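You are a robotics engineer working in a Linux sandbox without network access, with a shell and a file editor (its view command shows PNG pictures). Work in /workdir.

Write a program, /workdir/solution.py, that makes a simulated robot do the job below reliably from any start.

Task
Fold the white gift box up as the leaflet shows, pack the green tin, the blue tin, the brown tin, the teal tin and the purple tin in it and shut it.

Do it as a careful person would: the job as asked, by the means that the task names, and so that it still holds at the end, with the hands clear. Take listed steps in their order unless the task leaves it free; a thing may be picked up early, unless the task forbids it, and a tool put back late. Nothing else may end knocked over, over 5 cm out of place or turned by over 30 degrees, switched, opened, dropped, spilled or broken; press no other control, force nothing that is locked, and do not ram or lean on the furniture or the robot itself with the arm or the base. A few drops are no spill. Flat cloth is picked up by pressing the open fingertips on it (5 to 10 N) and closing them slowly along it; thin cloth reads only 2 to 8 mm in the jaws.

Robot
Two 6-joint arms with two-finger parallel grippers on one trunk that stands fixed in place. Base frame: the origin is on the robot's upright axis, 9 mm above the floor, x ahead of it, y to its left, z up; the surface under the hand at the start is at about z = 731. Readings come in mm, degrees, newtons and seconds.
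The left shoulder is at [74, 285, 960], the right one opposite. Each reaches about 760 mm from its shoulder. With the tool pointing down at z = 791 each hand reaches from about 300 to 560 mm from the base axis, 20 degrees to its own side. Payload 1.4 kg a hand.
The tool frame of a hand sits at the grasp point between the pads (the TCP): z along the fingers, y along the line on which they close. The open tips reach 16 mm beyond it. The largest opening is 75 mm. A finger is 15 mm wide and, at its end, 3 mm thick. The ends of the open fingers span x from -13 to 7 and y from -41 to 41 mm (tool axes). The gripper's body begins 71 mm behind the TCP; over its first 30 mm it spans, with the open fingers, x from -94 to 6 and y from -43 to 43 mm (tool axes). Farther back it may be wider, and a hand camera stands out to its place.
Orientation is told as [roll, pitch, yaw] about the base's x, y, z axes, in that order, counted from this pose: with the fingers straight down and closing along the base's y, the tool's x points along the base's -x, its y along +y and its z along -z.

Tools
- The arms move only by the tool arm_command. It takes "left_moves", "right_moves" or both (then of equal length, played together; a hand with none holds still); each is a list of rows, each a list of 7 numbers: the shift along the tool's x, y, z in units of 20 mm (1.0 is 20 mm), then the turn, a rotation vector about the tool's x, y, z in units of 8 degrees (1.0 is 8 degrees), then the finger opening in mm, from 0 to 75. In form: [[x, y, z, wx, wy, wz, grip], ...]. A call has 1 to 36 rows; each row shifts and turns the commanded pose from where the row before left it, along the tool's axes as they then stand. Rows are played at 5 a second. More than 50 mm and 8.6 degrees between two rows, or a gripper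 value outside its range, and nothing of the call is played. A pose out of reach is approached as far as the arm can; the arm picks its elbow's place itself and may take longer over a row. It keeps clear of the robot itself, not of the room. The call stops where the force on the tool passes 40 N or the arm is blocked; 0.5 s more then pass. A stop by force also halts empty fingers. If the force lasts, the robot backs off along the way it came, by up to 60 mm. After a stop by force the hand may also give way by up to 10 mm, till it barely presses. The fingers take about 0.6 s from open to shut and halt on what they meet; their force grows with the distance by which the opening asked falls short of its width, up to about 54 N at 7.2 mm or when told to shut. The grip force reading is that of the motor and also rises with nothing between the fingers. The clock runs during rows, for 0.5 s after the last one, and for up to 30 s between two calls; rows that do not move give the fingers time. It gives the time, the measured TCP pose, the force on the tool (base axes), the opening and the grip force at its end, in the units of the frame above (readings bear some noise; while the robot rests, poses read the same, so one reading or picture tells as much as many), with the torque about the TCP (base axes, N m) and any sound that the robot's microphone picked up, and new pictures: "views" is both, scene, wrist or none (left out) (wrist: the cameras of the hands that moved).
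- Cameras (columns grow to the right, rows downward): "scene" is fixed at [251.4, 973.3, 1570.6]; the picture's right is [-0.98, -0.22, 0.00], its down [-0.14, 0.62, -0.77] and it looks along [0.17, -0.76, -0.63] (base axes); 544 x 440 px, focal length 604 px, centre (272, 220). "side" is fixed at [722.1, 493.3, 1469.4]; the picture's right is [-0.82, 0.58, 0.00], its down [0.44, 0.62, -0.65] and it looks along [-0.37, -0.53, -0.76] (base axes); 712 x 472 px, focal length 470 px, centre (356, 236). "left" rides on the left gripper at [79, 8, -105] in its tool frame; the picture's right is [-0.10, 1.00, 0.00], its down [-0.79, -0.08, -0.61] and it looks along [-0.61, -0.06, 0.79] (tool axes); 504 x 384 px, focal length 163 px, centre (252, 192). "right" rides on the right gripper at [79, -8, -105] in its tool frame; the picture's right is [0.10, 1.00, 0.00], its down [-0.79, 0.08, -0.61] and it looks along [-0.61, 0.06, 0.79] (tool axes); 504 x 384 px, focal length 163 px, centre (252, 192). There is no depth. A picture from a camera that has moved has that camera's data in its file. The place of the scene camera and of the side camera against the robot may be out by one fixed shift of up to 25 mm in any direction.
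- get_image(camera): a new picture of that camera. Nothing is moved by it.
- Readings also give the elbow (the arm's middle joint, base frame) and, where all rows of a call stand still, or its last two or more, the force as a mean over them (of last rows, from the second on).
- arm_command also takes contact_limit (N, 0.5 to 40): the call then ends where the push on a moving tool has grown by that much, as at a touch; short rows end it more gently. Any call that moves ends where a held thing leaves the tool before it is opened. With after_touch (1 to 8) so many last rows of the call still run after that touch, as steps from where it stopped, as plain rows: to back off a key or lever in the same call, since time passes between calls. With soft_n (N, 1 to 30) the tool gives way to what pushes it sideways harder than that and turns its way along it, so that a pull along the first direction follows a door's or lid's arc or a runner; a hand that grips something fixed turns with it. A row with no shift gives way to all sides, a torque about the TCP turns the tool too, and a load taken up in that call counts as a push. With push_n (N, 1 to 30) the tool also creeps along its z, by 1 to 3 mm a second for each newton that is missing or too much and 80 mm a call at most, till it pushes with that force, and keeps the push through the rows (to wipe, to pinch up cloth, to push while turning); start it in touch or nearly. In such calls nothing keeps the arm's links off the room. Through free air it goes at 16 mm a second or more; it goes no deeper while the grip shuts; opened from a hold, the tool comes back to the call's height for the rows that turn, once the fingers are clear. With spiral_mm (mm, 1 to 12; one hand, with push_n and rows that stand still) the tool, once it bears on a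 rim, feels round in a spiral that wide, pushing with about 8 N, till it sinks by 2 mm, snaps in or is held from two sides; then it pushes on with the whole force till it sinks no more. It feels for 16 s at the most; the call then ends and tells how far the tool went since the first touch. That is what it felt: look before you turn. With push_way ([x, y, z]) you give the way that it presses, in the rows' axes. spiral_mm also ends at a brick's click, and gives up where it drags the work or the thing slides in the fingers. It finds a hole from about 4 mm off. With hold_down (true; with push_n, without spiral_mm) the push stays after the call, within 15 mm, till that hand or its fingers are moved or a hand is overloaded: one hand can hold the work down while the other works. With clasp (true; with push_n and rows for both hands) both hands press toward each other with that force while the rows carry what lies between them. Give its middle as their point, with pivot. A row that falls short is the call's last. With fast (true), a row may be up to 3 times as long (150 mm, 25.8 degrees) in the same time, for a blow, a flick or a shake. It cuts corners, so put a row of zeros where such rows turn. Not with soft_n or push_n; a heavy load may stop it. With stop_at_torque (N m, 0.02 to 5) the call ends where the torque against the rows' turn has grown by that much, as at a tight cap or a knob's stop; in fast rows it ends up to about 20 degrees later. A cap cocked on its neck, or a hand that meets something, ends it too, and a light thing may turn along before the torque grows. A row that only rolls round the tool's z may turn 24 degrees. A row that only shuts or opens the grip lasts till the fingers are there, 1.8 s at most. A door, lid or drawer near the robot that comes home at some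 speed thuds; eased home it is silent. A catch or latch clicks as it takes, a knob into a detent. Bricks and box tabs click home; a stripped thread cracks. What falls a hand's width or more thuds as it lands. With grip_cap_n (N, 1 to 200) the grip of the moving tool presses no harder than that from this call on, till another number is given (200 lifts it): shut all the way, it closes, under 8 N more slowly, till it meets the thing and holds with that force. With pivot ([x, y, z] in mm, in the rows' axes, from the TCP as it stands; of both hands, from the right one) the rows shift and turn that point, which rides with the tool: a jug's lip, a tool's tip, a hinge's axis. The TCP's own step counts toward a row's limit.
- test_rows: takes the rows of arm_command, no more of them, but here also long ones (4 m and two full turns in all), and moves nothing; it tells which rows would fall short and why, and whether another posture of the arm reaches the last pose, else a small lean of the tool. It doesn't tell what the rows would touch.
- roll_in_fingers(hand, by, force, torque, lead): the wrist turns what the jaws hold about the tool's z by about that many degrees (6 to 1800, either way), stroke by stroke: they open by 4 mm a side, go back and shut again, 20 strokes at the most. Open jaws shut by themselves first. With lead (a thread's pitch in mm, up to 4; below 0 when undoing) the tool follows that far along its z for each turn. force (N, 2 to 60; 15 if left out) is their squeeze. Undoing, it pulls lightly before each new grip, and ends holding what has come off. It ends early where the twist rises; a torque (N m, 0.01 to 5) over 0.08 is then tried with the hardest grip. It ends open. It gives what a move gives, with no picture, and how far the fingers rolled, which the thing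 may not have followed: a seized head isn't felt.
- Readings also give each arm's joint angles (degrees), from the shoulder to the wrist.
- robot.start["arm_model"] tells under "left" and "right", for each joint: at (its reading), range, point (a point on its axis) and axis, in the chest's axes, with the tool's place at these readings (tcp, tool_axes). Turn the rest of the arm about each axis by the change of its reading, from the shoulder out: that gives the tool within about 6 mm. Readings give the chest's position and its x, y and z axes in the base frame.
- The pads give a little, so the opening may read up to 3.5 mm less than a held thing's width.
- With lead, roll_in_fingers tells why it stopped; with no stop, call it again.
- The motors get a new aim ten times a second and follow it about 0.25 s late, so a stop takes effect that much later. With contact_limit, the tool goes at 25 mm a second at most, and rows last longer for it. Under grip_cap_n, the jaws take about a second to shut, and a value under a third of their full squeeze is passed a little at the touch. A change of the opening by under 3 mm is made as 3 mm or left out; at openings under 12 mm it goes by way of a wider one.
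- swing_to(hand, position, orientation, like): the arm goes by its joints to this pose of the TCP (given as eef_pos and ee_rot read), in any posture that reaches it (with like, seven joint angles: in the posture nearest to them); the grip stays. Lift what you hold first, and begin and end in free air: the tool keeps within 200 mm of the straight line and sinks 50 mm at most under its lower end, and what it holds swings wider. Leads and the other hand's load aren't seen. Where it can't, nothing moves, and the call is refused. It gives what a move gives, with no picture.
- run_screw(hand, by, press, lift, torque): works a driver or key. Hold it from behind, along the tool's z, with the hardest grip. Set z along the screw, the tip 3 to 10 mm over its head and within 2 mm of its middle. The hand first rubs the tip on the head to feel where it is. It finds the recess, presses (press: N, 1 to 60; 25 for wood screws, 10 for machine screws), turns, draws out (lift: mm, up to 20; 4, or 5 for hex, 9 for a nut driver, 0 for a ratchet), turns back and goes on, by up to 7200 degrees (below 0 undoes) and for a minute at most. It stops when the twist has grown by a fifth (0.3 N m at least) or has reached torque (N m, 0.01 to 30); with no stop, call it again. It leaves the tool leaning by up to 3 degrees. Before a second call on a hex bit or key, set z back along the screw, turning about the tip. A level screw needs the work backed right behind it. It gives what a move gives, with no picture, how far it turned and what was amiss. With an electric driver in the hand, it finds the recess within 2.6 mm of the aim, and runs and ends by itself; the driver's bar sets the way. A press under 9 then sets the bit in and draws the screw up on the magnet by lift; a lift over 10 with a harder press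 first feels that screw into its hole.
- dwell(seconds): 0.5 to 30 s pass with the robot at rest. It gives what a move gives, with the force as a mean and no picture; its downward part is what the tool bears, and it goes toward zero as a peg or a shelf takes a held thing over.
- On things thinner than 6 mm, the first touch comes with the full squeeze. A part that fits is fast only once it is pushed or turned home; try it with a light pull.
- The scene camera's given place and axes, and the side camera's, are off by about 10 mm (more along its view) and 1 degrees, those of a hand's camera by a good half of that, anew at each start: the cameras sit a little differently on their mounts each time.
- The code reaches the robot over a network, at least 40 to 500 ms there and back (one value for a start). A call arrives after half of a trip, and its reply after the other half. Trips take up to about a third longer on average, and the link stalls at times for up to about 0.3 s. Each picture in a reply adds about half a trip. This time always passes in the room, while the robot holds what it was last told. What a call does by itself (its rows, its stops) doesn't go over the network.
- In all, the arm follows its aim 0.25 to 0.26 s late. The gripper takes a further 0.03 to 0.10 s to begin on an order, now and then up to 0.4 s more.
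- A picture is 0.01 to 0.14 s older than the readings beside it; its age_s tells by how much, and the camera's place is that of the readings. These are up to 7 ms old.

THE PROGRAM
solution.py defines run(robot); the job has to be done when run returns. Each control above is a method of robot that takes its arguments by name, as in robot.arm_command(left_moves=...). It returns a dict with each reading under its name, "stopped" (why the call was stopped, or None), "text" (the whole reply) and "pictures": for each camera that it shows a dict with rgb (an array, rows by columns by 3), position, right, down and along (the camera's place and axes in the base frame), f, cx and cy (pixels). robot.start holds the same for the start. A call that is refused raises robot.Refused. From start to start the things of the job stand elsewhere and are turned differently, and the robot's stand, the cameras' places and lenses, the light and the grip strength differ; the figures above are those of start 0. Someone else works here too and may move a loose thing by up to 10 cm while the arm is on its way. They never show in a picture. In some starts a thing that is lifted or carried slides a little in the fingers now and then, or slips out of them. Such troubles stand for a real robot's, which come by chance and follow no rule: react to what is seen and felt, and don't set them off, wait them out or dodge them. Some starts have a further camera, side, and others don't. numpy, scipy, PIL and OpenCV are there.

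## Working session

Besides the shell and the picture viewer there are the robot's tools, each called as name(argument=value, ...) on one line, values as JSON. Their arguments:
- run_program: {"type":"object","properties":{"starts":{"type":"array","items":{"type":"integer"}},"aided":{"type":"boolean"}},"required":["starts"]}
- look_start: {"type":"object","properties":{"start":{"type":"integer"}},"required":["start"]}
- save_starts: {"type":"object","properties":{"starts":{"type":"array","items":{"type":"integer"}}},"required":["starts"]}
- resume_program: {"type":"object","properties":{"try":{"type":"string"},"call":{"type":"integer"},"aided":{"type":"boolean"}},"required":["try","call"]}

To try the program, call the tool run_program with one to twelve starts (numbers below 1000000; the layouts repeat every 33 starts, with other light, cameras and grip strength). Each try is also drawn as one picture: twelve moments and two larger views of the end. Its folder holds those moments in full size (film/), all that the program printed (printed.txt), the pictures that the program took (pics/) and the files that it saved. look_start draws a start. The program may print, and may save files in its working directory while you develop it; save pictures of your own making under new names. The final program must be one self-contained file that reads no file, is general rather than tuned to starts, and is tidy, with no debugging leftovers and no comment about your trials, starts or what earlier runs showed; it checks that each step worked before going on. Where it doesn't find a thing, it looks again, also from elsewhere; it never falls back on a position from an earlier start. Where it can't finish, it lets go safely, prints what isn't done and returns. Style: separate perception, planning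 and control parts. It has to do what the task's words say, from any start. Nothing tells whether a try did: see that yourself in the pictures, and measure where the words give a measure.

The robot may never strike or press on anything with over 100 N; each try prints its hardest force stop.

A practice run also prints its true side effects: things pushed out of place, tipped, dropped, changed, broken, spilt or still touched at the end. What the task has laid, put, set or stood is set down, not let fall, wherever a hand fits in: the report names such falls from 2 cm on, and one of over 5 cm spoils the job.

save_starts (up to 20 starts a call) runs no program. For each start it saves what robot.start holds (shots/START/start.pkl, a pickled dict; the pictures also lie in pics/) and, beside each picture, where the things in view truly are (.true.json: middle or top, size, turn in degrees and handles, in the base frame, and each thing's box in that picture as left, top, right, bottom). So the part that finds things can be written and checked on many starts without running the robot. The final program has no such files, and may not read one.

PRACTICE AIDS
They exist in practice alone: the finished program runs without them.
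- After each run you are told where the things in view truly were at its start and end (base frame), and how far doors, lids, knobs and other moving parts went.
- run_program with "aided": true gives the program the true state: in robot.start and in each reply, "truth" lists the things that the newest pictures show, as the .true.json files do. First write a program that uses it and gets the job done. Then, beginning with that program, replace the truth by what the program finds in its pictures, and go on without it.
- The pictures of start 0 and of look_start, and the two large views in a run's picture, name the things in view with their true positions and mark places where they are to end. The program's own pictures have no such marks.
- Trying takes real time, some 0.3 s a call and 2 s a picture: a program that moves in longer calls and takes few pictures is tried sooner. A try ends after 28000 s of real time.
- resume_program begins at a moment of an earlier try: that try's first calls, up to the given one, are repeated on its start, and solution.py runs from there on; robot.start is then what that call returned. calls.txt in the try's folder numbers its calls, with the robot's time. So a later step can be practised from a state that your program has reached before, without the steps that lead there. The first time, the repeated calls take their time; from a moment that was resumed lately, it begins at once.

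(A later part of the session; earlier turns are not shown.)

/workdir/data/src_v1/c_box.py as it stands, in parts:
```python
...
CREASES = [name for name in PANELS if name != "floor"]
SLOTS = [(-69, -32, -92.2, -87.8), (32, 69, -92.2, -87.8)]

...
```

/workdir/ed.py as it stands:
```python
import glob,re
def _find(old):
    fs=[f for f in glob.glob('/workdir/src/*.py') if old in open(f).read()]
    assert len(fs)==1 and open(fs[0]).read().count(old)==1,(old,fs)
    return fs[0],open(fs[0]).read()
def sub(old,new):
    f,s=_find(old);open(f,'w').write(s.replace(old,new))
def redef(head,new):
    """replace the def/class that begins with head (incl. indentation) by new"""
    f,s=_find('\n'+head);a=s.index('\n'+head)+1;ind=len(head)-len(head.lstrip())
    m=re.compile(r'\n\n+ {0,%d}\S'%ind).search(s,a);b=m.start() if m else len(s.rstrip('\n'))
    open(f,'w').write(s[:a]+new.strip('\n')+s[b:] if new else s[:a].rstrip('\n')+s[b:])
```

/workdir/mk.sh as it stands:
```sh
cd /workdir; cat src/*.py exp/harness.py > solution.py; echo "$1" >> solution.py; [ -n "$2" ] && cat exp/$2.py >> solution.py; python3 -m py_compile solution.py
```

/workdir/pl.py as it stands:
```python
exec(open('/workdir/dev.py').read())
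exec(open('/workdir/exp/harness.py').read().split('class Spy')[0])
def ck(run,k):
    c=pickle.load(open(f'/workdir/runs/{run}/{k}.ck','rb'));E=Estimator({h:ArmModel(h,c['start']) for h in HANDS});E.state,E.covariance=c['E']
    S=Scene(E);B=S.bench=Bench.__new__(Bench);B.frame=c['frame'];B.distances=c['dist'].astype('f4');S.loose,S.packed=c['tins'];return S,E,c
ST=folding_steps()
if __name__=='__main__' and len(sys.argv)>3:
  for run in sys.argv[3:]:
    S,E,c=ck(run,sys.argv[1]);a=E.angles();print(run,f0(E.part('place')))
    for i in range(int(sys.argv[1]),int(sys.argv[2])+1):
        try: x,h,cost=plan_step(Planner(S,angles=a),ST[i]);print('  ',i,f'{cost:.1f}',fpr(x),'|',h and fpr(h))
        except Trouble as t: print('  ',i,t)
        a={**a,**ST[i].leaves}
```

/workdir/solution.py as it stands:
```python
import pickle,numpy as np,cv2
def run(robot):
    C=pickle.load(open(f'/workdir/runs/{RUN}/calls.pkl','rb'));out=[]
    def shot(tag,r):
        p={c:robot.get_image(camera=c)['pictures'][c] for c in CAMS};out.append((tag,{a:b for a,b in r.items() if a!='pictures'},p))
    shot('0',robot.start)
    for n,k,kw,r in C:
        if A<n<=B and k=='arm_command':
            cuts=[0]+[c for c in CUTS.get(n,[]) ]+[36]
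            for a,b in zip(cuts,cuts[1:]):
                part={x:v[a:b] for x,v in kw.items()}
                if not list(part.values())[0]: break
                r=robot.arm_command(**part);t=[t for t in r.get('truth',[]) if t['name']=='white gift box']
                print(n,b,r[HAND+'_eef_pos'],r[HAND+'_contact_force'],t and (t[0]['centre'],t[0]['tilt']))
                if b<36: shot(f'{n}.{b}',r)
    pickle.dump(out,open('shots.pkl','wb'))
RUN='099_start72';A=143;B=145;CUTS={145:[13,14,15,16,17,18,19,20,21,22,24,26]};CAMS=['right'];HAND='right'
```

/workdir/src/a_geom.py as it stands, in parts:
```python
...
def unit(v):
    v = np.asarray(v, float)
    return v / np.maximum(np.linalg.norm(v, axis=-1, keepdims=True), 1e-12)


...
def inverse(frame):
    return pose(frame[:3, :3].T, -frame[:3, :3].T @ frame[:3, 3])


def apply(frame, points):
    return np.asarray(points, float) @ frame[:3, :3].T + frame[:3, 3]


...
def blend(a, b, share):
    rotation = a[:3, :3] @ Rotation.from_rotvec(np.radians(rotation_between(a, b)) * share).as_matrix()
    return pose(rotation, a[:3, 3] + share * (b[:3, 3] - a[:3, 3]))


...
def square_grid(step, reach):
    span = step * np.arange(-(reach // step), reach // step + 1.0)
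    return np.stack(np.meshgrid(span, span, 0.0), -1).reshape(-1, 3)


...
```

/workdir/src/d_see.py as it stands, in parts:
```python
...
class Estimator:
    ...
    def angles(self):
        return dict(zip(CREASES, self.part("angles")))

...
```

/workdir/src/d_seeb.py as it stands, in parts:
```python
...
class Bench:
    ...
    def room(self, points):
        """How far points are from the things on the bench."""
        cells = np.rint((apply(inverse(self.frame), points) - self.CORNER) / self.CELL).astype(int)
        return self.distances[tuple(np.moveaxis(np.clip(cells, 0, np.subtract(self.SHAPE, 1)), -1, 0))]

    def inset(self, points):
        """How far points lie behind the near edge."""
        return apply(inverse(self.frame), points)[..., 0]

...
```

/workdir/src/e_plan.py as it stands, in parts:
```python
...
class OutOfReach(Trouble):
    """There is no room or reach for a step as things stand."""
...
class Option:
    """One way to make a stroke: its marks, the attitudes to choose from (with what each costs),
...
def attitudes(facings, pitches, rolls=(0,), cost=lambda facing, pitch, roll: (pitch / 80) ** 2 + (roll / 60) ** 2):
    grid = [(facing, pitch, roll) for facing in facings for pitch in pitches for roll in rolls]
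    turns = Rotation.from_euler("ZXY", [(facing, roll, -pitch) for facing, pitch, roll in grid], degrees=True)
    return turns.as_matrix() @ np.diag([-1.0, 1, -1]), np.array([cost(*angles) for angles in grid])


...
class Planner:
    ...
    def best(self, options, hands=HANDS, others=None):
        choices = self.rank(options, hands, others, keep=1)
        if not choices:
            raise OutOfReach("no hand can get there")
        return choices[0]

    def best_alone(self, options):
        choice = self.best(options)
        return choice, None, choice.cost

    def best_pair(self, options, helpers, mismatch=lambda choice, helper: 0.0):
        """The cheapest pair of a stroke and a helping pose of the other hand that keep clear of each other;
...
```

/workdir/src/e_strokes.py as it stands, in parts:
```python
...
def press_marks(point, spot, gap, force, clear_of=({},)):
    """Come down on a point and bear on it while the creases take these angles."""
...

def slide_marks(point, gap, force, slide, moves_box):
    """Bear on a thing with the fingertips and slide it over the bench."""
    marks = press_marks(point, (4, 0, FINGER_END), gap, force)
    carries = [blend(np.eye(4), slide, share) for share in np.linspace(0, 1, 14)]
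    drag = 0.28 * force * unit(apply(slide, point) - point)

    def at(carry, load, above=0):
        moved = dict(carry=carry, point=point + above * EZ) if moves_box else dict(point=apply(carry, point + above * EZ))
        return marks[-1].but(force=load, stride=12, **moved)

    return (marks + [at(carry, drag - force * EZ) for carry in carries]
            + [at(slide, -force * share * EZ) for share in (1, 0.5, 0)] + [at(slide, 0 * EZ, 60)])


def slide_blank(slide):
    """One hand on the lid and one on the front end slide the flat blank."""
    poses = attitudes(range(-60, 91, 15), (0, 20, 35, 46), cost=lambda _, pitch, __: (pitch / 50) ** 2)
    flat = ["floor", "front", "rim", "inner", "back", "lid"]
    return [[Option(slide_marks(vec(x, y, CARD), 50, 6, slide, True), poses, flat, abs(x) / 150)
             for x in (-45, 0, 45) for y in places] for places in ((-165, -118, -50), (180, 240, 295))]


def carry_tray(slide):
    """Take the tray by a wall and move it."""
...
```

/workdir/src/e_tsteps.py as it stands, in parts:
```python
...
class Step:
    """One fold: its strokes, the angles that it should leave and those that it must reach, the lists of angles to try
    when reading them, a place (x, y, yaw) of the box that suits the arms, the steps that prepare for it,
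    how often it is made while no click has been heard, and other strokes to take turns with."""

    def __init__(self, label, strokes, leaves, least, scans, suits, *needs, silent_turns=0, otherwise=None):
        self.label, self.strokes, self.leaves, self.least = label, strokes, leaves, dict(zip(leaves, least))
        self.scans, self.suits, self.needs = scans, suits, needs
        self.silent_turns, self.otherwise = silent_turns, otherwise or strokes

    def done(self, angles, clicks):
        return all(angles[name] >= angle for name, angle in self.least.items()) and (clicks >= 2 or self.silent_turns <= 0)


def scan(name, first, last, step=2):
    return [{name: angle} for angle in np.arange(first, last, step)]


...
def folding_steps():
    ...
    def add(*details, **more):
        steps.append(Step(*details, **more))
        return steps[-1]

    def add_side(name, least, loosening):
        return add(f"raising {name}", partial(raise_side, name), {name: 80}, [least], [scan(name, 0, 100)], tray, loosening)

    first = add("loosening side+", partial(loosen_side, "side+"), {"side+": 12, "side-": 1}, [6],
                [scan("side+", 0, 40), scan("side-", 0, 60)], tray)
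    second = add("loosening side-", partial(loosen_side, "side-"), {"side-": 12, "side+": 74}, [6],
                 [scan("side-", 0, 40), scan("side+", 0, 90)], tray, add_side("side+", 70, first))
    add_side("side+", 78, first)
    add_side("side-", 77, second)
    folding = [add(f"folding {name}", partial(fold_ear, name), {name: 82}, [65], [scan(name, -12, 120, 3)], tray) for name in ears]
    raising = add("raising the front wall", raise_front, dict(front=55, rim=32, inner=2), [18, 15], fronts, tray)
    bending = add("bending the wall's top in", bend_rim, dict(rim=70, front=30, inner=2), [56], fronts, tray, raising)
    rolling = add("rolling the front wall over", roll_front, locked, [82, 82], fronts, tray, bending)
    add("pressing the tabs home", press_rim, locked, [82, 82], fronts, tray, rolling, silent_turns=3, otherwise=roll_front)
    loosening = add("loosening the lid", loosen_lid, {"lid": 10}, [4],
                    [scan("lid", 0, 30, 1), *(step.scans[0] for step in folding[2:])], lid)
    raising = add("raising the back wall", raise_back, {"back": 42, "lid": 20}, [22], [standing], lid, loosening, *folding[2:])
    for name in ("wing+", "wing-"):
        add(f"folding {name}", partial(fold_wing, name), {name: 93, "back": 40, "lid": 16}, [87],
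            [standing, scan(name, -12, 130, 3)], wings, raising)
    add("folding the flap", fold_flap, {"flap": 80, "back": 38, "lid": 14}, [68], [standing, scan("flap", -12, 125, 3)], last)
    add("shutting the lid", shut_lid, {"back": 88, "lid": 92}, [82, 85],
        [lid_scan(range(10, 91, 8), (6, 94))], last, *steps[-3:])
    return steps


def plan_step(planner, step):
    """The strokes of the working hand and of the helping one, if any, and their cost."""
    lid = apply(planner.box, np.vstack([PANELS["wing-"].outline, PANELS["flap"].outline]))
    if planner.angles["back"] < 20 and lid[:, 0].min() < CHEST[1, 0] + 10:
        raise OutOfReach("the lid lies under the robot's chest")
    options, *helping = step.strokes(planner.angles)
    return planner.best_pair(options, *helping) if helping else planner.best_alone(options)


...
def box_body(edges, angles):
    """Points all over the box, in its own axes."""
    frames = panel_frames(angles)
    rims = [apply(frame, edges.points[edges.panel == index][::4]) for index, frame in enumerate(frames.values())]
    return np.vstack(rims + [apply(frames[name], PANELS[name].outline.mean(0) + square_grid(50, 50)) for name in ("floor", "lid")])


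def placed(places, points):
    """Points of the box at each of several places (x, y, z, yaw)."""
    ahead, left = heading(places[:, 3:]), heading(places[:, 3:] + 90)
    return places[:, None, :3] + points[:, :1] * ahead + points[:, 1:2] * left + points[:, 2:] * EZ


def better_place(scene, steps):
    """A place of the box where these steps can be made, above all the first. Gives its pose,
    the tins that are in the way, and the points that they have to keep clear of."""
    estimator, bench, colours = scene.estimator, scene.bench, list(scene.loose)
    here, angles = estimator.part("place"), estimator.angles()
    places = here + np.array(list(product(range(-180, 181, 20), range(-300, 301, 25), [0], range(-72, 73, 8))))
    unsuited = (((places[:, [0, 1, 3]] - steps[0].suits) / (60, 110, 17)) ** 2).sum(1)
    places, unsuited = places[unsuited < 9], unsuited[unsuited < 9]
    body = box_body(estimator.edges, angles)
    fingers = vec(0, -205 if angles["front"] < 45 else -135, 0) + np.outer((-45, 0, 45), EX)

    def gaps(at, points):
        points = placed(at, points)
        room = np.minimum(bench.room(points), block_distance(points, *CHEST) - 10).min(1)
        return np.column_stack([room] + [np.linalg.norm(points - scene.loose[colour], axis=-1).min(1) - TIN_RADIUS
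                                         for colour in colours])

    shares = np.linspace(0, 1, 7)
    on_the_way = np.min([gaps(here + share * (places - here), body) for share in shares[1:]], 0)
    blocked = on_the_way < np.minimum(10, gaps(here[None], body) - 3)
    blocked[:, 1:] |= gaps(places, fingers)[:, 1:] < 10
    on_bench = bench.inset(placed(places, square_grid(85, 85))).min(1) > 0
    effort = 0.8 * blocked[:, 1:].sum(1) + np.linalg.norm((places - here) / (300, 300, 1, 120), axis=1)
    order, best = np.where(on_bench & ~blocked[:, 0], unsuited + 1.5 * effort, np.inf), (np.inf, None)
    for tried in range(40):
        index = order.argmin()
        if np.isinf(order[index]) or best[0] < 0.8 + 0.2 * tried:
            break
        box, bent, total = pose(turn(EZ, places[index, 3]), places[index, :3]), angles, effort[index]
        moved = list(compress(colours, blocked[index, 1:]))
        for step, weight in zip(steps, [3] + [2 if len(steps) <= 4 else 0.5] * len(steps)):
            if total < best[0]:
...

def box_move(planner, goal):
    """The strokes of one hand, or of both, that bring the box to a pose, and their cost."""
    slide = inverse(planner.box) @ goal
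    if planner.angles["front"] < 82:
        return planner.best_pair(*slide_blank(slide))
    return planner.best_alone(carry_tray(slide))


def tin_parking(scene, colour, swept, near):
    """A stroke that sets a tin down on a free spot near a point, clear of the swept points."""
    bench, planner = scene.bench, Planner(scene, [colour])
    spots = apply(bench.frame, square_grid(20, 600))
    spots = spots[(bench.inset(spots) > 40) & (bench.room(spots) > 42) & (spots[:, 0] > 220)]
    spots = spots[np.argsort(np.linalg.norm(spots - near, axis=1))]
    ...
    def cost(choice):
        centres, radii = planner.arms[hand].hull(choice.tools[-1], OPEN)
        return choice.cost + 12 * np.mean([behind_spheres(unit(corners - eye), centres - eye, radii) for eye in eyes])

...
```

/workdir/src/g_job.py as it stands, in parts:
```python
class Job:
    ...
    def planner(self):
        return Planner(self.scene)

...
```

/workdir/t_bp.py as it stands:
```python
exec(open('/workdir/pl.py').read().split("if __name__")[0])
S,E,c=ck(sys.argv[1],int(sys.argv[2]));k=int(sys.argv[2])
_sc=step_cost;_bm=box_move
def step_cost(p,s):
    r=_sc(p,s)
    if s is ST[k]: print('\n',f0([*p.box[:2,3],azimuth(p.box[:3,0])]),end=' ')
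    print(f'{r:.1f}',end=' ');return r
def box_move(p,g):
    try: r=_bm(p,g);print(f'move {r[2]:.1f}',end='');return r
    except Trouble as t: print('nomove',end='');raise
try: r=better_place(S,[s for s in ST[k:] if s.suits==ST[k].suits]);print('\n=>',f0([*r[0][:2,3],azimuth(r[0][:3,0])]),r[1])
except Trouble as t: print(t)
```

```bash
cd /workdir && cat > /tmp/e1.py <<'EOF'
exec(open('/workdir/ed.py').read())
redef('def plan_step(', '''
def plan_step(planner, step):
    """The strokes of the working hand and of the helping one, if any, and their cost."""
    if step.lifts_lid and apply(planner.box, LID_OUTLINE)[:, 0].min() < CHEST[1, 0] + 5:
        raise OutOfReach("the lid lies under the robot's chest")
    options, *helping = step.strokes(planner.angles)
    return planner.best_pair(options, *helping) if helping else planner.best_alone(options)
''')
sub('''    how often it is made while no click has been heard, and other strokes to take turns with."""

    def __init__(self, label, strokes, leaves, least, scans, suits, *needs, silent_turns=0, otherwise=None):
''','''    whether the lid needs room above it, how often it is made while no click has been heard,
    and other strokes to take turns with."""

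    def __init__(self, label, strokes, leaves, least, scans, suits, *needs, lifts_lid=False, silent_turns=0, otherwise=None):
''')
sub('''        self.scans, self.suits, self.needs = scans, suits, needs
''','''        self.scans, self.suits, self.needs, self.lifts_lid = scans, suits, needs, lifts_lid
''')
sub('''scan("side-", 0, 60)], tray)''','''scan("side-", 0, 60)], tray, lifts_lid=True)''')
sub('''tray, add_side("side+", 70, first))''','''tray, add_side("side+", 70, first), lifts_lid=True)''')
sub('''for step in folding[2:])], lid)''','''for step in folding[2:])], lid, lifts_lid=True)''')
sub('''[standing], lid, loosening, *folding[2:])''','''[standing], lid, loosening, *folding[2:],
                  lifts_lid=True)''')
sub('''SLOTS = [''','''LID_OUTLINE = np.vstack([PANELS[name].outline for name in ("wing+", "wing-", "flap")])
SLOTS = [''')
sub('''    places, unsuited = places[unsuited < 9], unsuited[unsuited < 9]
''','''    covered = (placed(places, LID_OUTLINE)[..., 0].min(1) < CHEST[1, 0] + 12) & any(step.lifts_lid for step in steps)
    places, unsuited = places[(unsuited < 9) & ~covered], unsuited[(unsuited < 9) & ~covered]
''')
sub('''for places in ((-165, -118, -50), (180, 240, 295))]''','''for places in ((-165, -118, -50), (60, 118, 180, 240, 295))]''')
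sub('''poses, flat, abs(x) / 150)''','''poses, flat, abs(x) / 150 + 0.3 * (0 < y < 150))''')
EOF
python3 /tmp/e1.py; time timeout 550 python3 t_bp.py 099_start77 0 | tail -50
```

```text
 [338 24 7] 14.0 2.5 1.2 1.7 14.0 0.5 0.8 0.6 6.3 1.0 0.4 1.1 0.0 nomovethere is no better place for the box
real	0m7.613s
user	0m7.465s
sys	0m0.278s
```

```bash
cd /workdir && cat t_plan.py && cat src/d_seeb.py | sed -n 40,104p && python3 t_plan.py 099_start77,0,378,24,15 099_start77,0,338,24,7
```

```text
"""t_plan.py RUN,ck[,x,y,yaw] ... : plan view"""
exec(open('/workdir/pl.py').read().split("if __name__")[0])
def planview(S,goals=(),tag=''):
    E=S.estimator;k=.5;P=lambda p:(int((650-p[1])*k),int((850-p[0])*k))
    yy,xx=np.meshgrid(650-np.arange(600)/k,850-np.arange(400)/k);pts=np.dstack([xx,yy,0*xx+E.box()[2,3]])
    I=np.full((400,600,3),230,np.uint8);I[S.bench.inset(pts)<0]=150;I[(xx<160)&(abs(yy)<450)]-=40;I[S.bench.room(pts)<1]=(90,90,200);I[S.bench.room(pts+100*EZ)<1]=(40,40,120)
    for B,col in [(E.box(),(0,0,0))]+[(g,(0,150,0)) for g in goals]:
        for n,F in panel_frames(E.angles()).items(): cv2.polylines(I,[np.array([P(p) for p in apply(B@F,PANELS[n].outline)])],True,col,1)
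    for c,p in S.loose.items(): cv2.circle(I,P(p),12,(200,0,0),1);cv2.putText(I,c[:2],(P(p)[0]-8,P(p)[1]+4),0,.4,(200,0,0))
    cv2.putText(I,tag,(3,14),0,.5,(0,0,0));return I
if __name__=='__main__':
    ims=[]
    for a in sys.argv[1:]:
        r,k,*g=a.split(',');S,E,c=ck(r,k);g=list(map(float,g));ims.append(planview(S,[pose(turn(EZ,g[2]),(*g[:2],0))] if g else [],r))
    grid(ims,2)
        votes = {colour: (each ** 4).sum(0) * vacant for colour, each in scores.items()}
        colour = max(votes, key=lambda name: votes[name].max())
        spot = votes[colour].argmax()
        seen = [(*find_tin(estimator, view, colour, feet[spot], 16), view.name in HANDS)
                for view, score in zip(views, scores.pop(colour)[:, spot]) if score > least]
        if seen:
            found[colour] = np.average([place for place, _, _ in seen], 0,
                                       [score ** 8 * (1 + 3 * close) for _, score, close in seen])
            vacant = vacant & (np.linalg.norm(feet - found[colour], axis=1) > 1.7 * TIN_RADIUS)
    return found


class Bench:
    """A plan of the bench top, made while the blank lies flat: its near edge and the things that stand on it.
    Its axes have their origin on the edge in front of the robot, x across the bench."""

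    CELL, CORNER, SHAPE = 5.0, vec(-100, -900, 0), (170, 340, 76)
    HEIGHT_BY_WIDTH = (0, 45, 50), (0, 90, 280)

    def __init__(self, estimator, views, tins):
        self.frame = self._near_edge(estimator, views)
        cells = np.moveaxis(np.indices(self.SHAPE[:2] + (1,))[..., 0], 0, -1)
        local = self.CORNER + self.CELL * cells
        points = apply(self.frame, local)
        ours = estimator.edges.covers(apply(inverse(estimator.box()), points))
        for tin in tins:
            ours |= np.linalg.norm(points - tin, axis=-1) < TIN_RADIUS + 6
        clear = self._seen_bare(estimator, views, points) | ndimage.binary_dilation(ours, iterations=2)
        taken = ndimage.binary_opening(~clear & (local[..., 0] > 10) & (points[..., 0] > CHEST[1, 0] + 30), np.ones((4, 6)))
        inward = ndimage.distance_transform_edt(taken, (self.CELL, 1e4))
        solid = np.interp(inward, *self.HEIGHT_BY_WIDTH)[..., None] > self.CELL * np.arange(self.SHAPE[2])
        self.distances = ndimage.distance_transform_edt(~solid, self.CELL).astype(np.float32)

    def room(self, points):
        """How far points are from the things on the bench."""
        cells = np.rint((apply(inverse(self.frame), points) - self.CORNER) / self.CELL).astype(int)
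        return self.distances[tuple(np.moveaxis(np.clip(cells, 0, np.subtract(self.SHAPE, 1)), -1, 0))]

    def inset(self, points):
        """How far points lie behind the near edge."""
        return apply(inverse(self.frame), points)[..., 0]

    def _near_edge(self, estimator, views):
        level = estimator.box()[2, 3]
        points = (square_grid(self.CELL, 500) + (400, 0, level)).reshape(201, 201, 3)
        bare = points[self._seen_bare(estimator, views, points)]
        best = (-np.inf, None)
        for angle in np.arange(-60, 60, 0.5):
            counts = np.histogram(bare @ heading(angle), np.arange(0, 500, 2.5))[0]
            rise = np.convolve(counts, np.r_[np.ones(10), -2 * np.ones(10)], "valid")
            if rise.max() > best[0]:
                best = (rise.max(), pose(turn(EZ, angle), 2.5 * (rise.argmax() + 8) * heading(angle) + level * EZ))
        return best[1]

    @staticmethod
    def _seen_bare(estimator, views, points):
        card = estimator.edges.covers(apply(inverse(estimator.box()), points))
        border, bare = ndimage.binary_dilation(card, iterations=6) & ~card, np.zeros(card.shape, bool)
        for view in views:
            local = apply(inverse(estimator.box() @ view.in_box), points)
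            tint = sample(masked(coolness(view.colour), estimator.hidden(view)), view.project(local))
            tints = [tint[region & np.isfinite(tint)] for region in (card, border)]
            if min(map(len, tints)) > 50:
                bare |= ndimage.binary_erosion(tint > np.mean([np.median(values) for values in tints]))
        return bare
```

View /workdir/v/m.png

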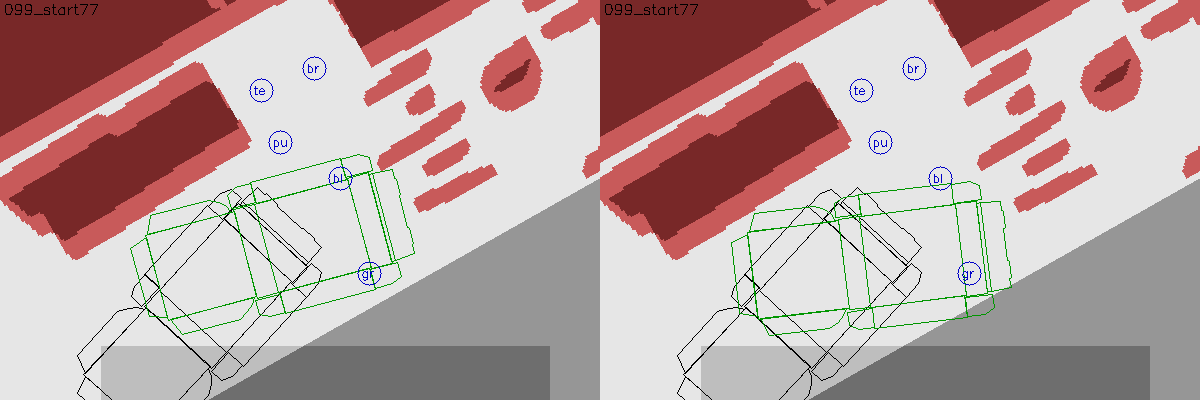

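```bash
cd /workdir && cat > /tmp/e1.py <<'EOF'
exec(open('/workdir/ed.py').read())
redef('def slide_blank(', '''
def slide_blank(slide, places, gap, force):
    """Bear on the flat blank at one of these places along it, and slide it."""
    poses = attitudes(range(-60, 91, 15), (0, 20, 35, 46), cost=lambda _, pitch, __: (pitch / 50) ** 2)
    flat = ["floor", "front", "rim", "inner", "back", "lid"]
    return [Option(slide_marks(vec(x, y, CARD), gap, force, slide), poses, flat, abs(x) / 150)
            for x, y in product((-45, 0, 45), places)]
''')
redef('def slide_marks(', '''
def slide_marks(point, gap, force, slide):
    marks = press_marks(point, (4, 0, FINGER_END), gap, force)
    drag = 0.28 * force * unit(apply(slide, point) - point)

    def at(share, load, above=0):
        return marks[-1].but(force=load, stride=12, carry=blend(np.eye(4), slide, share), point=point + above * EZ)

    return (marks + [at(share, drag - force * EZ) for share in np.linspace(0, 1, 14)]
            + [at(1, -force * share * EZ) for share in (1, 0.5, 0)] + [at(1, 0 * EZ, 60)])
''')
redef('def box_move(', '''
def box_move(planner, goal):
    """The strokes that bring the box to a pose, and their cost. The flat blank follows two hands better than one."""
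    slide = inverse(planner.box) @ goal
    if planner.angles["front"] >= 82:
        return planner.best_alone(carry_tray(slide))
    with suppress(OutOfReach):
        strokes = planner.best_pair(*(slide_blank(slide, places, 50, 6) for places in ((-165, -118, -50), (180, 240, 295))))
        if strokes[2] < FAIR + 1:
            return strokes
    choice = planner.best(slide_blank(slide, (-50, 0, 60), 70, 10))
    return choice, None, choice.cost + FAIR
''')
sub('''    places = here + np.array(list(product(range(-180, 181, 20), range(-300, 301, 25), [0], range(-72, 73, 8))))
    unsuited = (((places[:, [0, 1, 3]] - steps[0].suits) / (60, 110, 17)) ** 2).sum(1)
    covered = (placed(places, LID_OUTLINE)[..., 0].min(1) < CHEST[1, 0] + 12) & any(step.lifts_lid for step in steps)
    places, unsuited = places[(unsuited < 9) & ~covered], unsuited[(unsuited < 9) & ~covered]
    body = box_body(estimator.edges, angles)
''','''    body = box_body(estimator.edges, angles)
    places, unsuited = vacant_places(bench, here, body, steps)
''')
sub('''    on_bench = bench.inset(placed(places, square_grid(85, 85))).min(1) > 0
''','')
sub('np.where(on_bench & ~blocked[:, 0], unsuited + 1.5 * effort, np.inf)','np.where(blocked[:, 0], np.inf, unsuited + 1.5 * effort)')
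sub('''def better_place(''','''def vacant_places(bench, here, body, steps):
    """Places where the box would stand on the bench, clear of all but the tins, and how badly each suits the arms."""
    places = here + np.array(list(product(range(-180, 181, 10), range(-300, 301, 20), [0], range(-72, 73, 4))))
    unsuited = (((places[:, [0, 1, 3]] - steps[0].suits) / (60, 110, 17)) ** 2).sum(1)
    fit = (unsuited < 9) & (bench.inset(placed(places, square_grid(85, 85))).min(1) > 0)
    if any(step.lifts_lid for step in steps):
        fit &= placed(places, LID_OUTLINE)[..., 0].min(1) > CHEST[1, 0] + 12
    for points in np.array_split(body, 10):
        fit[fit] = bench.room(placed(places[fit], points)).min(1) > 0
    fit[np.abs(places - here).sum(1).argmin()] = True
    return places[fit], unsuited[fit]


def better_place(''')
EOF
python3 /tmp/e1.py; time timeout 550 python3 t_bp.py 099_start77 0 | tail -50
```

```text
 [378 19 15] 1.0 1.6 0.5 1.3 1.7 0.8 0.2 0.8 1.8 1.7 0.2 1.1 0.0 move 3.2
 [348 19 7] 14.0 
 [308 19 -1] 14.0 
 [358 19 11] 7.7 
 [298 39 -1] 14.0 
 [328 -1 -1] 14.0 
 [338 19 7] 14.0 
 [278 199 47] 14.0 
 [318 -1 3] 14.0 
 [318 19 -1] 14.0 
 [328 19 3] 14.0 
 [318 19 3] 14.0 
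=> [378 19 15] ['blue', 'green']
real	0m10.781s
user	0m10.742s
sys	0m0.178s
```

```bash
cd /workdir && for r in 72 69 73; do (time timeout 550 python3 t_bp.py 099_start$r 0) 2>&1 | grep -v "^user\|^sys\|^$" | cut -c1-110 | tail -12; done; python3 pl.py 0 4 099_start72 099_start69 | cut -c1-200
```

```text
 [418 149 -5] 1.6 1.8 0.7 1.1 1.4 1.3 0.6 0.6 0.2 2.6 14.0 
 [368 209 15] 14.0 
 [478 249 7] 14.0 
 [408 229 23] 1.0 1.0 0.7 0.9 1.4 2.4 0.1 0.6 2.1 1.6 14.0 1.7 0.0 move 0.8
 [368 209 -9] 14.0 
 [448 129 19] 0.9 1.2 0.3 1.2 1.4 14.0 
 [368 89 11] 14.0 
 [368 289 -1] 14.0 
 [458 249 27] 14.0 
 [428 49 -1] 1.4 1.6 0.5 1.5 1.7 1.2 0.2 0.6 0.1 1.2 0.5 1.0 0.0 move 0.9
=> [428 49 -1] ['brown', 'green', 'blue']
real	0m56.353s
 [415 158 -3] 14.0 1.1 2.7 0.9 14.0 14.0 0.5 0.5 0.2 1.1 14.0 1.0 0.0 move 0.2
 [435 118 13] 1.1 1.2 0.3 1.2 2.1 14.0 0.1 0.5 0.3 0.8 0.5 0.8 0.1 move 0.2
 [395 138 -7] 14.0 
 [465 198 -3] 1.9 3.2 1.4 2.1 2.1 14.0 0.3 1.2 0.2 0.7 14.0 
 [405 58 5] 14.0 
 [455 118 1] 1.3 2.0 0.7 1.4 2.1 14.0 0.2 0.6 0.2 0.8 14.0 
 [425 198 -11] 14.0 
 [455 98 21] 0.9 1.1 0.2 1.0 1.3 14.0 
 [405 138 -19] 14.0 
 [405 18 17] 1.3 1.0 0.4 1.0 1.6 1.0 0.2 0.4 0.9 1.1 0.2 0.8 0.0 move 0.2
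=> [405 18 17] ['teal', 'blue']
real	0m32.830s
 [379 153 15] 3.3 1.5 0.5 1.0 4.5 2.4 0.3 0.3 1.7 0.8 0.7 1.2 0.0 move 1.1
 [369 173 11] 3.0 1.0 0.4 0.9 4.8 2.3 0.4 0.3 1.7 0.8 14.0 
 [379 173 15] 1.7 1.0 0.4 0.9 3.3 2.0 0.3 0.4 1.7 0.9 14.0 
 [279 293 39] 14.0 
=> [379 153 15] ['green', 'blue']
real	0m15.682s
099_start72 [508 249 731 15]
   0 the two hands can't get there together
   1 the two hands can't get there together
   2 1.9 l[92 0](-81,42,-6) | r[-110 -30](30,34,0)
   3 3.6 l[119 30](-81,42,-6) | r[-78 0](40,42,0)
   4 2.2 r[-148 -60](81,42,-6) | l[62 0](-40,34,0)
099_start69 [475 218 731 -7]
   0 1.9 r[-149 -60](90,42,-6) | l[110 0](-60,34,0)
   1 the two hands can't get there together
   2 1.9 l[92 -60](-81,42,-6) | r[-110 -60](60,34,0)
   3 4.0 l[119 -60](-81,42,-6) other arm=-0 | r[-78 0](40,42,0)
   4 2.1 r[-148 -60](90,42,-6) | l[48 0](-90,34,0)
```

```bash
cd /workdir && cat src/d_seec.py; sed -n 1,40p src/d_seeb.py; cat exp/harness.py
```

```text
class Scene:
    """What is known of the box, the tins and the bench, kept up to date from pictures."""

    def __init__(self, estimator):
        self.estimator, self.bench, self.surveyed = estimator, None, []
        self.loose, self.packed, self.setbacks = {}, {}, []

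    def tins(self, without=()):
        """Where the tins' feet are, in base axes."""
        packed = {colour: apply(self.estimator.box(), spot) for colour, spot in self.packed.items()}
        return [place for colour, place in {**self.loose, **packed}.items() if colour not in without]

    def find_blank(self, views):
        """Search the whole bench for the flat blank; says whether it was there."""
        estimator = self.estimator
        estimator.reset(estimator.blocks["place"], (400, 100, 740, 0), (1, 1, 10, 1))
        score, slide = max((estimator.search(view, 290, 180) for view in views), key=lambda found: found[0])
        estimator.expect_shift(30, 6, estimator.box() @ slide)
        return score > 0.14

    def survey(self, views):
        """Take in pictures of the flat blank, and draw up the bench and the tins from all so far."""
        estimator = self.estimator
        for view in sorted(views, key=lambda view: -estimator.search(view, 72, 12)[0]):
            if view.name in HANDS:
                estimator.see_fingers(view)
            score, slide = estimator.search(view, 72, 12)
            if score > 0.06 and estimator.see_box(view, slide) > 0.6:
                self.surveyed.append(view)
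        self.loose = find_tins(estimator, self.surveyed, TIN_HUES, self._everywhere())
        self.bench = Bench(estimator, self.surveyed, self.loose.values())

    def follow_box(self, view, without=()):
        """Take in a picture of the box, which may have been moved; gives the share of edges that fit."""
        estimator = self.estimator
        estimator.clutter = tin_spheres(self.tins())
        estimator.expect_shift(1.5, 0.7)
        here, (there, slide) = estimator.search(view, 0, 0, without)[0], estimator.search(view, 120, 45, without)
        if there > max(0.25, here + 0.12):
            estimator.expect_shift(25, 6, estimator.box() @ slide)
        return estimator.see_box(view, without=without)

    def read_angles(self, views, scans):
        """Find the box by its other parts, then take from each list of trials the one that the pictures bear out best."""
        unsure = scans[0][0]
        misfits = [view for view in views if self.follow_box(view, unsure) < 0.6]
        fitting = [view for view in views if view not in misfits or self.follow_box(view, unsure) > 0.6]
        for trials in scans:
            scores = sum(self.estimator.rate_angles(view, trials) for view in fitting or views)
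            for name, angle in trials[scores.argmax()].items():
                self.estimator.expect_angle(name, angle, 3)
        for view in views:
            self.follow_box(view)

    def follow_tins(self, views):
        """Look for the loose tins that aren't where they were, and for those that are missing."""
        for colour in TIN_HUES:
            if colour in self.loose:
                if all(find_tin(self.estimator, view, colour, self.loose[colour], 16)[1] < 0.6 for view in views):
                    self.sight_tin(views, colour, self.loose[colour] + square_grid(5, 135))
            elif colour not in self.packed:
                self.sight_tin(views, colour, self._everywhere())

    def sight_tin(self, views, colour, feet):
        """Look for a tin at the places of a square grid and note where it is; says whether it was seen."""
        vacant = self.bench.inset(feet) > 15
        for other in self.tins([colour]):
            vacant &= np.linalg.norm(feet - other, axis=1) > 1.4 * TIN_RADIUS
        found = find_tins(self.estimator, views, [colour], feet, vacant, 0.62)
        if found:
            self.note_tin(colour, found[colour])
        return bool(found)

    def note_tin(self, colour, place):
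        """A tin counts as packed on one of the floor's spots, as loose elsewhere, and as missing with no place."""
        self.loose.pop(colour, None)
        self.packed.pop(colour, None)
        if place is not None:
            inside = apply(inverse(self.estimator.box()), place)
            if np.linalg.norm(TIN_SPOTS - inside, axis=1).min() < 11:
                self.packed[colour] = inside
            else:
                self.loose[colour] = place

    def _everywhere(self):
        return apply(self.estimator.box(), (60, -100, 0)) + square_grid(5, 460)


def tin_spheres(feet):
    return np.array([(*(foot + TIN_HEIGHT / 2 * EZ), TIN_RADIUS + 4) for foot in feet]).reshape(-1, 4)


TIN_RADIUS, TIN_HEIGHT = 25.0, 26.0
TIN_HUES = {"green": 125, "blue": 225, "brown": 22, "teal": 180, "purple": 272}
TIN_SPOTS = np.array([(x, y + 2, CARD) for x, y in ((0, 0), *product((-46, 46), (-46, 46)))])


def tin_scores(view, camera, hidden, feet, colour):
    """Up to 1: how much of the outline of a tin of that colour a picture shows at each place."""
    around = heading(np.arange(0, 360, 15))
    rim = feet[:, None] + TIN_RADIUS * around
    rim[..., 2] += TIN_HEIGHT * (((camera[:3, 3] - rim) * around).sum(-1) < 0)
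    on, beyond = view.project(apply(inverse(camera), [rim, rim + 3 * around]).astype(np.float32))
    step = beyond - on + 1.2 * unit(beyond - on)
    toward, off = np.moveaxis(view.colour @ heading(vec(0, 120, 240) - TIN_HUES[colour])[:, :2], -1, 0)
    likeness = masked(np.maximum(toward - 0.9 * np.abs(off), 0), hidden)
    inside, outside = sample(likeness, on - step), sample(likeness, on + step)
    return np.nansum(np.tanh(3 * np.maximum(0, inside - outside) / (inside + 20)), 1) / len(around)


def find_tin(estimator, view, colour, around, reach):
    """The likeliest place of a tin's foot within `reach` of a point, and its score."""
    camera, hidden = estimator.box() @ view.in_box, estimator.hidden(view, False)
    for step, extent in ((4, reach), (1, 7)):
        feet = around + square_grid(step, extent)
        scores = tin_scores(view, camera, hidden, feet, colour)
        around = feet[scores.argmax()]
    return np.average(feet, 0, np.exp((scores - scores.max()) / 0.02)), scores.max()


def find_tins(estimator, views, colours, feet, vacant=True, least=0.55):
    """Where the tins of these colours stand among the vacant places of a square grid, by the pictures together.
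    Those not seen are left out."""
    size = round(np.sqrt(len(feet)))
    sights = [(view, estimator.box() @ view.in_box, estimator.hidden(view, False)) for view in views]
    scores = {colour: np.array([cv2.dilate(tin_scores(*sight, feet, colour).reshape(size, size), np.ones((5, 5))).ravel()
                                for sight in sights]).reshape(len(views), len(feet)) for colour in colours}
    found = {}
    while scores:
        votes = {colour: (each ** 4).sum(0) * vacant for colour, each in scores.items()}


import time,pickle,traceback,copy
RESUME=None;UNTIL=99;AID=False;STEPS=0;CHECKS=999
np.set_printoptions(suppress=True,precision=1,linewidth=200)
TN={'left side':'side-','right side':'side+','left front ear':'front ear-','right front ear':'front ear+','left back ear':'back ear-','right back ear':'back ear+','front wall':'front','wall top':'rim','inner wall':'inner','back wall':'back','lid':'lid','left lid wing':'wing-','right lid wing':'wing+','lid flap':'flap'}
def f0(v): return '['+' '.join(f'{x:.0f}' for x in v)+']'
def fpr(c):
    e=Rotation.from_matrix(c.marks[-1].swing@c.attitude@np.diag([-1.,1,-1])).as_euler('ZXY',degrees=True)
    return f'{c.hand[0]}{f0(c.marks[0].point[:2])}({e[0]:.0f},{-e[2]:.0f},{e[1]:.0f})'+''.join(f' {k}={v:.0f}' for k,v in c.least.items() if v<1)
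class Spy:
    def __init__(s,robot):
        s.r=robot;s.start=robot.start;s.Refused=robot.Refused;s.n=0;s.calls=[];s.ang={};s.tins=[];s.place=None;s.take(robot.start)
    def take(s,r):
        if r.get('truth'): s.tins=[t['centre'] for t in r['truth'] if t['name']=='tin']
        for t in r.get('truth',[]):
            if t['name']=='white gift box': s.place=vec(*t['centre'][:2],t['foot_top_z'][0],t['yaw']);s.tilt=t['tilt']
            elif 'now' in t and t['name'][15:] in TN: s.ang[TN[t['name'][15:]]]=t['now']
    def __getattr__(s,k):
        def f(**kw):
            if k=='test_rows':
                r=s.r.test_rows(**kw);s.n+=1;s.tr=r['text'];'heard' in s.tr and print('   !! test_rows',s.n,s.tr[-80:]);return r
            r=getattr(s.r,k)(**kw);s.n+=1;s.take(r);s.calls.append((s.n,k,kw,{a:b for a,b in r.items() if a!='pictures'}))
            extra=[l for l in r['text'].split('\n') if not l.startswith(('stops so','left_','right_','time_s','chest','left joints allow','right joints allow','taken')) and 'so far' not in l]
            if extra: print('   !!',s.n,[e.replace('hand out of reach, approached as far as the arm can','OOR')[:110] for e in extra])
            return r
        return f
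class Stop(Exception): pass
def pack_view(v): return dict(name=v.name,png=cv2.imencode('.png',v.rgb)[1],pic={k:x for k,x in v.picture.items() if k!='rgb'},joints=v.joints,gaps=v.gaps,**v.dev)
_vi=View.__init__
def _vinit(s,name,picture,*a): _vi(s,name,picture,*a);s.picture=picture
View.__init__=_vinit
def pick_ck(st):
    cks=[pickle.load(open('/workdir/runs/%s/%s.ck'%r,'rb')) for r in (RESUME if isinstance(RESUME,list) else [RESUME])]
    return min(cks,key=lambda c:abs(c['rig']['reply']['time_s']-st['time_s'])/20+sum(np.abs(np.subtract(c['rig']['reply'][k],st[k])).sum() for k in ('left_eef_pos','right_eef_pos')))
CH=36;_send=Rig._send
def _chunked(s,orders):
    for i in range(0,len(orders),CH):
        rest=_send(s,orders[i:i+CH])
        if CH<36:
            h=TRACED[0];E=s.estimator;B=E.box();sp=s.robot
            T=inverse(B)@s.tool(h);ch={k:v for k,v in sp.ang.items() if abs(v-SHOWN.get(k,0))>1.5};SHOWN.update(ch)
            print('      ',sp.n,*[f0(apply(T,finger_spot(d,s.gap(h),4))[1:]) for d in (-1,1)],'F'+f0(-s.force(h)@B[:3,:3]),*[f'{k}={v:.0f}' for k,v in ch.items()])
        if rest: return rest+orders[i+CH:]
    return []
Rig._send=_chunked
BOTH=0;FS='';FINE=0;TRACED=[0];SHOWN={}
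class DevJob(Job):
    def __init__(s,robot):
        s.spy=Spy(robot);s.ck=ck=RESUME and pick_ck(robot.start);s.views=[];s.checks=[]
        if ck: s.spy.start=ck['start'];vars(s.spy).update(ck['spy'])
        super().__init__(s.spy);E=s.estimator;view=s.rig.view;s.at=ck['at'] if ck else -1
        def spied(camera):
            v=view(camera);v.dev=dict(n=s.spy.n,ang=dict(s.spy.ang),place=s.spy.place,tins=s.spy.tins,state=E.state.copy(),cov=E.covariance.astype('f4'),loose=dict(s.scene.loose),packed=dict(s.scene.packed),doing=s.doing,k=len(s.views));s.views.append(pack_view(v));return v
        s.rig.view=spied
        if ck:
            E.state,E.covariance=ck['E'];vars(s.rig).update(ck['rig']);s.rig.aim={h:Aim(**a) for h,a in ck['aim'].items()}
            B=s.scene.bench=Bench.__new__(Bench);B.frame=ck['frame'];B.distances=ck['dist'].astype('f4');s.scene.loose,s.scene.packed=ck['tins'];vars(s).update(ck.get('job',{}))
    def save(s,at):
        if at>UNTIL or STEPS and at>=s.at+STEPS: raise Stop
        E=s.estimator;B=s.scene.bench
        pickle.dump(dict(at=at,start=dict(s.spy.start),spy={k:getattr(s.spy,k) for k in ('n','ang','place','tins')},E=(E.state,E.covariance),aim={h:vars(a) for h,a in s.rig.aim.items()},
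            rig={k:v for k,v in vars(s.rig).items() if k not in ('robot','arms','estimator','aim','view')},frame=B.frame,dist=np.minimum(B.distances,255).round().astype('u1'),tins=(s.scene.loose,s.scene.packed),job={k:getattr(s,k) for k in ('locked',) if hasattr(s,k)}),open(f'{at}.ck','wb'))
    def report(s,tag,names=()):
        E=s.estimator;a=E.angles();t=s.spy.ang
        print(f'  {tag} #{s.spy.n} box{f0(E.part("place"))}'+(f' err{f0(E.part("place")-s.spy.place)}' if s.spy.place is not None else ''),*[f'{k}={a[k]:.0f}/{t.get(k,np.nan):.0f}' for k in a if k in names or abs(a[k]-t.get(k,a[k]))>7])
    def tins(s):
        T=np.array(s.spy.tins).reshape(-1,3);print('  tins',*[f'{c[:2]}{f0(p[:2])}'+(f'e{np.linalg.norm((T-p)[:,:2],axis=1).min():.0f}' if len(T) else '') for c,p in s.scene.loose.items()])
    def survey(s):
        if not s.ck: super().survey();s.report('survey');s.tins()
    def fold(s,step):
        if s.deep: return super().fold(step)
        at=s.steps.index(step);at+=at==len(s.steps)-1
        if at>=s.at: s.save(at);print(f'{at} {step.label} #{s.spy.n}');s.deep=1;super().fold(step);s.deep=0
    deep=0
    def pack(s):
        at=len(s.steps)-1
        if at>=s.at: s.save(at);print(f'{at} pack #{s.spy.n}');s.tins();super().pack()
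    def check(s,step,*a):
        r=super().check(step,*a);s.report('check',step.leaves)
        for k,v in s.spy.ang.items():
            if AID and abs(s.estimator.angles()[k]-v)>(4 if k in step.leaves else 12): s.estimator.expect_angle(k,v,3)
        s.checks.append(1)
        if len(s.checks)>=CHECKS: raise Stop
        return r
    def follow(s,c,*a,**k):
        global CH
        n=s.spy.n;FEEL.clear();TRACED[0]=c.hand;CH=FINE if FINE and ('helper' in k or BOTH) and re.search(FS,s.doing) else 36
        try: super().follow(c,*a,**k)
        finally: CH=36;print('   ',fpr(c),f'#{n}',f0(c.goal) if hasattr(c,'goal') else '',*FEEL)
    def move_tin(s,c,plan):
        super().move_tin(c,plan);T=np.array(s.spy.tins).reshape(-1,3);p=dict(zip({**s.scene.loose,**s.scene.packed},s.scene.tins()))[c]
        print('    ',c,'packed'*(c in s.scene.packed),f0(apply(inverse(s.estimator.box()),p)),f'e{np.linalg.norm((T-p)[:,:2],axis=1).min():.0f}' if len(T) else '')
    def make_room(s,step):
        b=s.estimator.box();super().make_room(step)
        if not np.allclose(b,s.estimator.box()): s.report('moved')
_fe=Estimator.feel
def _feel(s,*a):
    m=_fe(s,*a);FEEL.append(f'{m:.1f}');return m
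FEEL=[];Estimator.feel=_feel
_bp=better_place
def better_place(*a):
    r=_bp(*a);print('  goal',f0([*r[0][:2,3],azimuth(r[0][:3,0])]),r[1]);return r
_run=run
def run(robot):
    global Job
    jobs=[];t=time.time();c=time.process_time()
    def Job(r): jobs.append(DevJob(r));return jobs[0]
    try: _run(robot)
    except Stop: pass
    except Exception: print(traceback.format_exc()[-900:])
    j=jobs[0];print(f'END {time.time()-t:.0f}s cpu {time.process_time()-c:.0f}s calls {j.spy.n} views {len(j.views)}',vars(j.spy).get('tr','')[:50])
    pickle.dump(j.spy.calls,open('calls.pkl','wb'));pickle.dump((dict(j.spy.start),j.views),open('views.pkl','wb'));print(' '*3100+'.')
```

```bash
cd /workdir && cat > /tmp/e1.py <<'EOF'
exec(open('/workdir/ed.py').read())
sub('feet, vacant, 0.62)','feet, vacant)')
sub('vacant=True, least=0.55):','vacant=True):')
sub('if score > least]','if score > 0.55]')
EOF
python3 /tmp/e1.py; grep -n "pack #" runs/099_start7[45]/printed.txt runs/099_start81/printed.txt; ./mk.sh "RESUME=[('099_start74',18),('099_start75',18),('099_start81',18)];UNTIL=18"
```

```text
runs/099_start74/printed.txt:85:18 pack #684
runs/099_start75/printed.txt:97:18 pack #817
runs/099_start81/printed.txt:93:18 pack #775
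```

resume_program(try="099_start74", call=684, aided=true)

```text
start 74: the program ran to its end; ended at 1444 s after 152 calls; force stops 0; side effects: none; picture: runs/102_start74/film.png
truly, at the start (base frame, mm): white gift box middle [515.0, -77.0, 745.0], turned -19.0 degrees; tin middle [321.0, -196.0, 756.0], turned 57.0 degrees; white gift box inside top [515.0, -75.0, 746.0], turned -19.0 degrees; tin middle [435.0, -388.0, 756.0], turned 163.0 degrees; tin middle [562.0, -368.0, 756.0], turned -37.0 degrees; tin middle [713.0, -382.0, 756.0], turned 149.0 degrees; tin middle [772.0, -271.0, 756.0], turned 76.0 degrees; white gift box left side middle [407.0, -41.0, 745.0], turned to 0.0 degrees (shut 90.0, open 0.0); white gift box left front ear middle [369.0, -155.0, 745.0], turned to 0.0 degrees (shut 90.0, open 0.0); white gift box inner wall middle [461.0, -236.0, 745.0], turned to 0.0 degrees (shut 90.0, open 0.0); white gift box wall top middle [469.0, -213.0, 745.0], turned to 0.0 degrees (shut 90.0, open 0.0); white gift box left back ear middle [445.0, 71.0, 745.0], turned to 0.0 degrees (shut 90.0, open 0.0); white gift box front wall middle [477.0, -189.0, 745.0], turned to -0.0 degrees (shut 90.0, open 0.0); driftwood stick middle [369.0, -519.0, 752.0], turned -100.0 degrees; white gift box left lid wing middle [491.0, 178.0, 745.0], turned to 0.0 degrees (shut 90.0, open 0.0); driftwood stick middle [427.0, -541.0, 752.0], turned -99.0 degrees
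truly, at the end (base frame, mm): white gift box middle [413.0, 21.0, 745.0], turned -2.0 degrees; tin middle [363.0, -21.0, 759.0], turned 57.0 degrees; white gift box inside top [413.0, 23.0, 746.0], turned -2.0 degrees; tin middle [365.0, 71.0, 759.0], turned 163.0 degrees; tin middle [460.0, -25.0, 759.0], turned -37.0 degrees; tin middle [460.0, 67.0, 759.0], turned 149.0 degrees; tin middle [411.0, 21.0, 759.0], turned 116.0 degrees; driftwood stick middle [369.0, -519.0, 752.0], turned -100.0 degrees; driftwood stick middle [427.0, -541.0, 752.0], turned -99.0 degrees; driftwood stick middle [490.0, -523.0, 752.0], turned -95.0 degrees; drag knob middle [464.0, 472.0, 753.0], turned -97.0 degrees; white gift box wall top middle [409.0, -72.0, 788.0], turned to 89.2 degrees (shut 90.0, open 0.0); driftwood stick middle [545.0, -565.0, 752.0], turned -103.0 degrees; white gift box front wall middle [409.0, -76.0, 767.0], turned to 89.3 degrees (shut 90.0, open 0.0); white gift box lid flap middle [421.0, 253.0, 928.0], turned to 79.7 degrees (shut 90.0, open 0.0); white gift box inner wall middle [409.0, -68.0, 767.0], turned to 89.9 degrees (shut 90.0, open 0.0)
truly, parts that move: white gift box left side turns from 90 (shut) to 0 (open) degrees: 0 at the start, 0 to 136.9 on the way, 89.2 at the end; white gift box left front ear turns from 90 (shut) to 0 (open) degrees: 0 at the start, -5.3 to 140.7 on the way, 89.5 at the end; white gift box inner wall turns from 90 (shut) to 0 (open) degrees: 0 at the start, 0 to 100.4 on the way, 89.9 at the end; white gift box wall top turns from 90 (shut) to 0 (open) degrees: 0 at the start, -0.1 to 118.6 on the way, 89.2 at the end; white gift box left back ear turns from 90 (shut) to 0 (open) degrees: 0 at the start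, -5.3 to 135 on the way, 84.5 at the end; white gift box front wall turns from 90 (shut) to 0 (open) degrees: -0 at the start, -0.1 to 90.9 on the way, 89.3 at the end; white gift box left lid wing turns from 90 (shut) to 0 (open) degrees: 0 at the start, -1 to 152.8 on the way, 91.1 at the end; white gift box back wall turns from 90 (shut) to 0 (open) degrees: -0 at the start, -0 to 90.6 on the way, 38.2 at the end
                                                                                                                                                                                                                                                                                                                                                                                                                                                                                                                                                                                                                                                                                                                                                                                                                                                                                                                                                                                                                                                                                                                                                                                                                                                                                                                                                                                                                                                                                                                                                                                                                                                                                                                                                                                                                                                                                                                                                                                                                                                           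                                                                                                                                                                                                                                                                                                                                                                                                                                                                                                                                       .
```

```bash
cd /workdir && cut -c1-200 runs/102_start74/printed.txt | grep -v "^ *$"
```

```text
18 pack #684
  tins br[575 -360]e15 bl[449 -381]e15 te[730 -374]e19 gr[333 -190]e13 pu[786 -262]e17
    r[-82 -220](45,-0,0) #687 [-46 -44 3]
     green packed [-45 -40 3] e13
    r[38 -409](15,15,0) #707 [-46 48 3]
     blue packed [-46 50 3] e13
    r[159 -386](-15,15,0) #731 [46 -44 3]
     brown packed [50 -45 3] e11
    r[396 -264](111,-0,-62) #759 [287 -316 0]
     purple  [298 -303 0] e18
    r[296 -299](55,42,0) #771 [0 2 3]
packing the purple tin: the purple tin isn't where it should be
    r[355 -393](91,-0,-50) #803 [229 -398 0]
     teal  [235 -394 0] e16
    r[233 -394](-0,30,0) #813 [46 48 3]
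     teal packed [49 48 3] e11
  check #836 box[417 29 738 -1] err[4 8 -5 1] front ear+=79/90 front ear-=81/90 back=34/38 lid=19/14
END 131s cpu 22s calls 836 views 22 every row is in reach
```

```bash
cd /workdir && ./mk.sh ""
```

```text
(no output)
```

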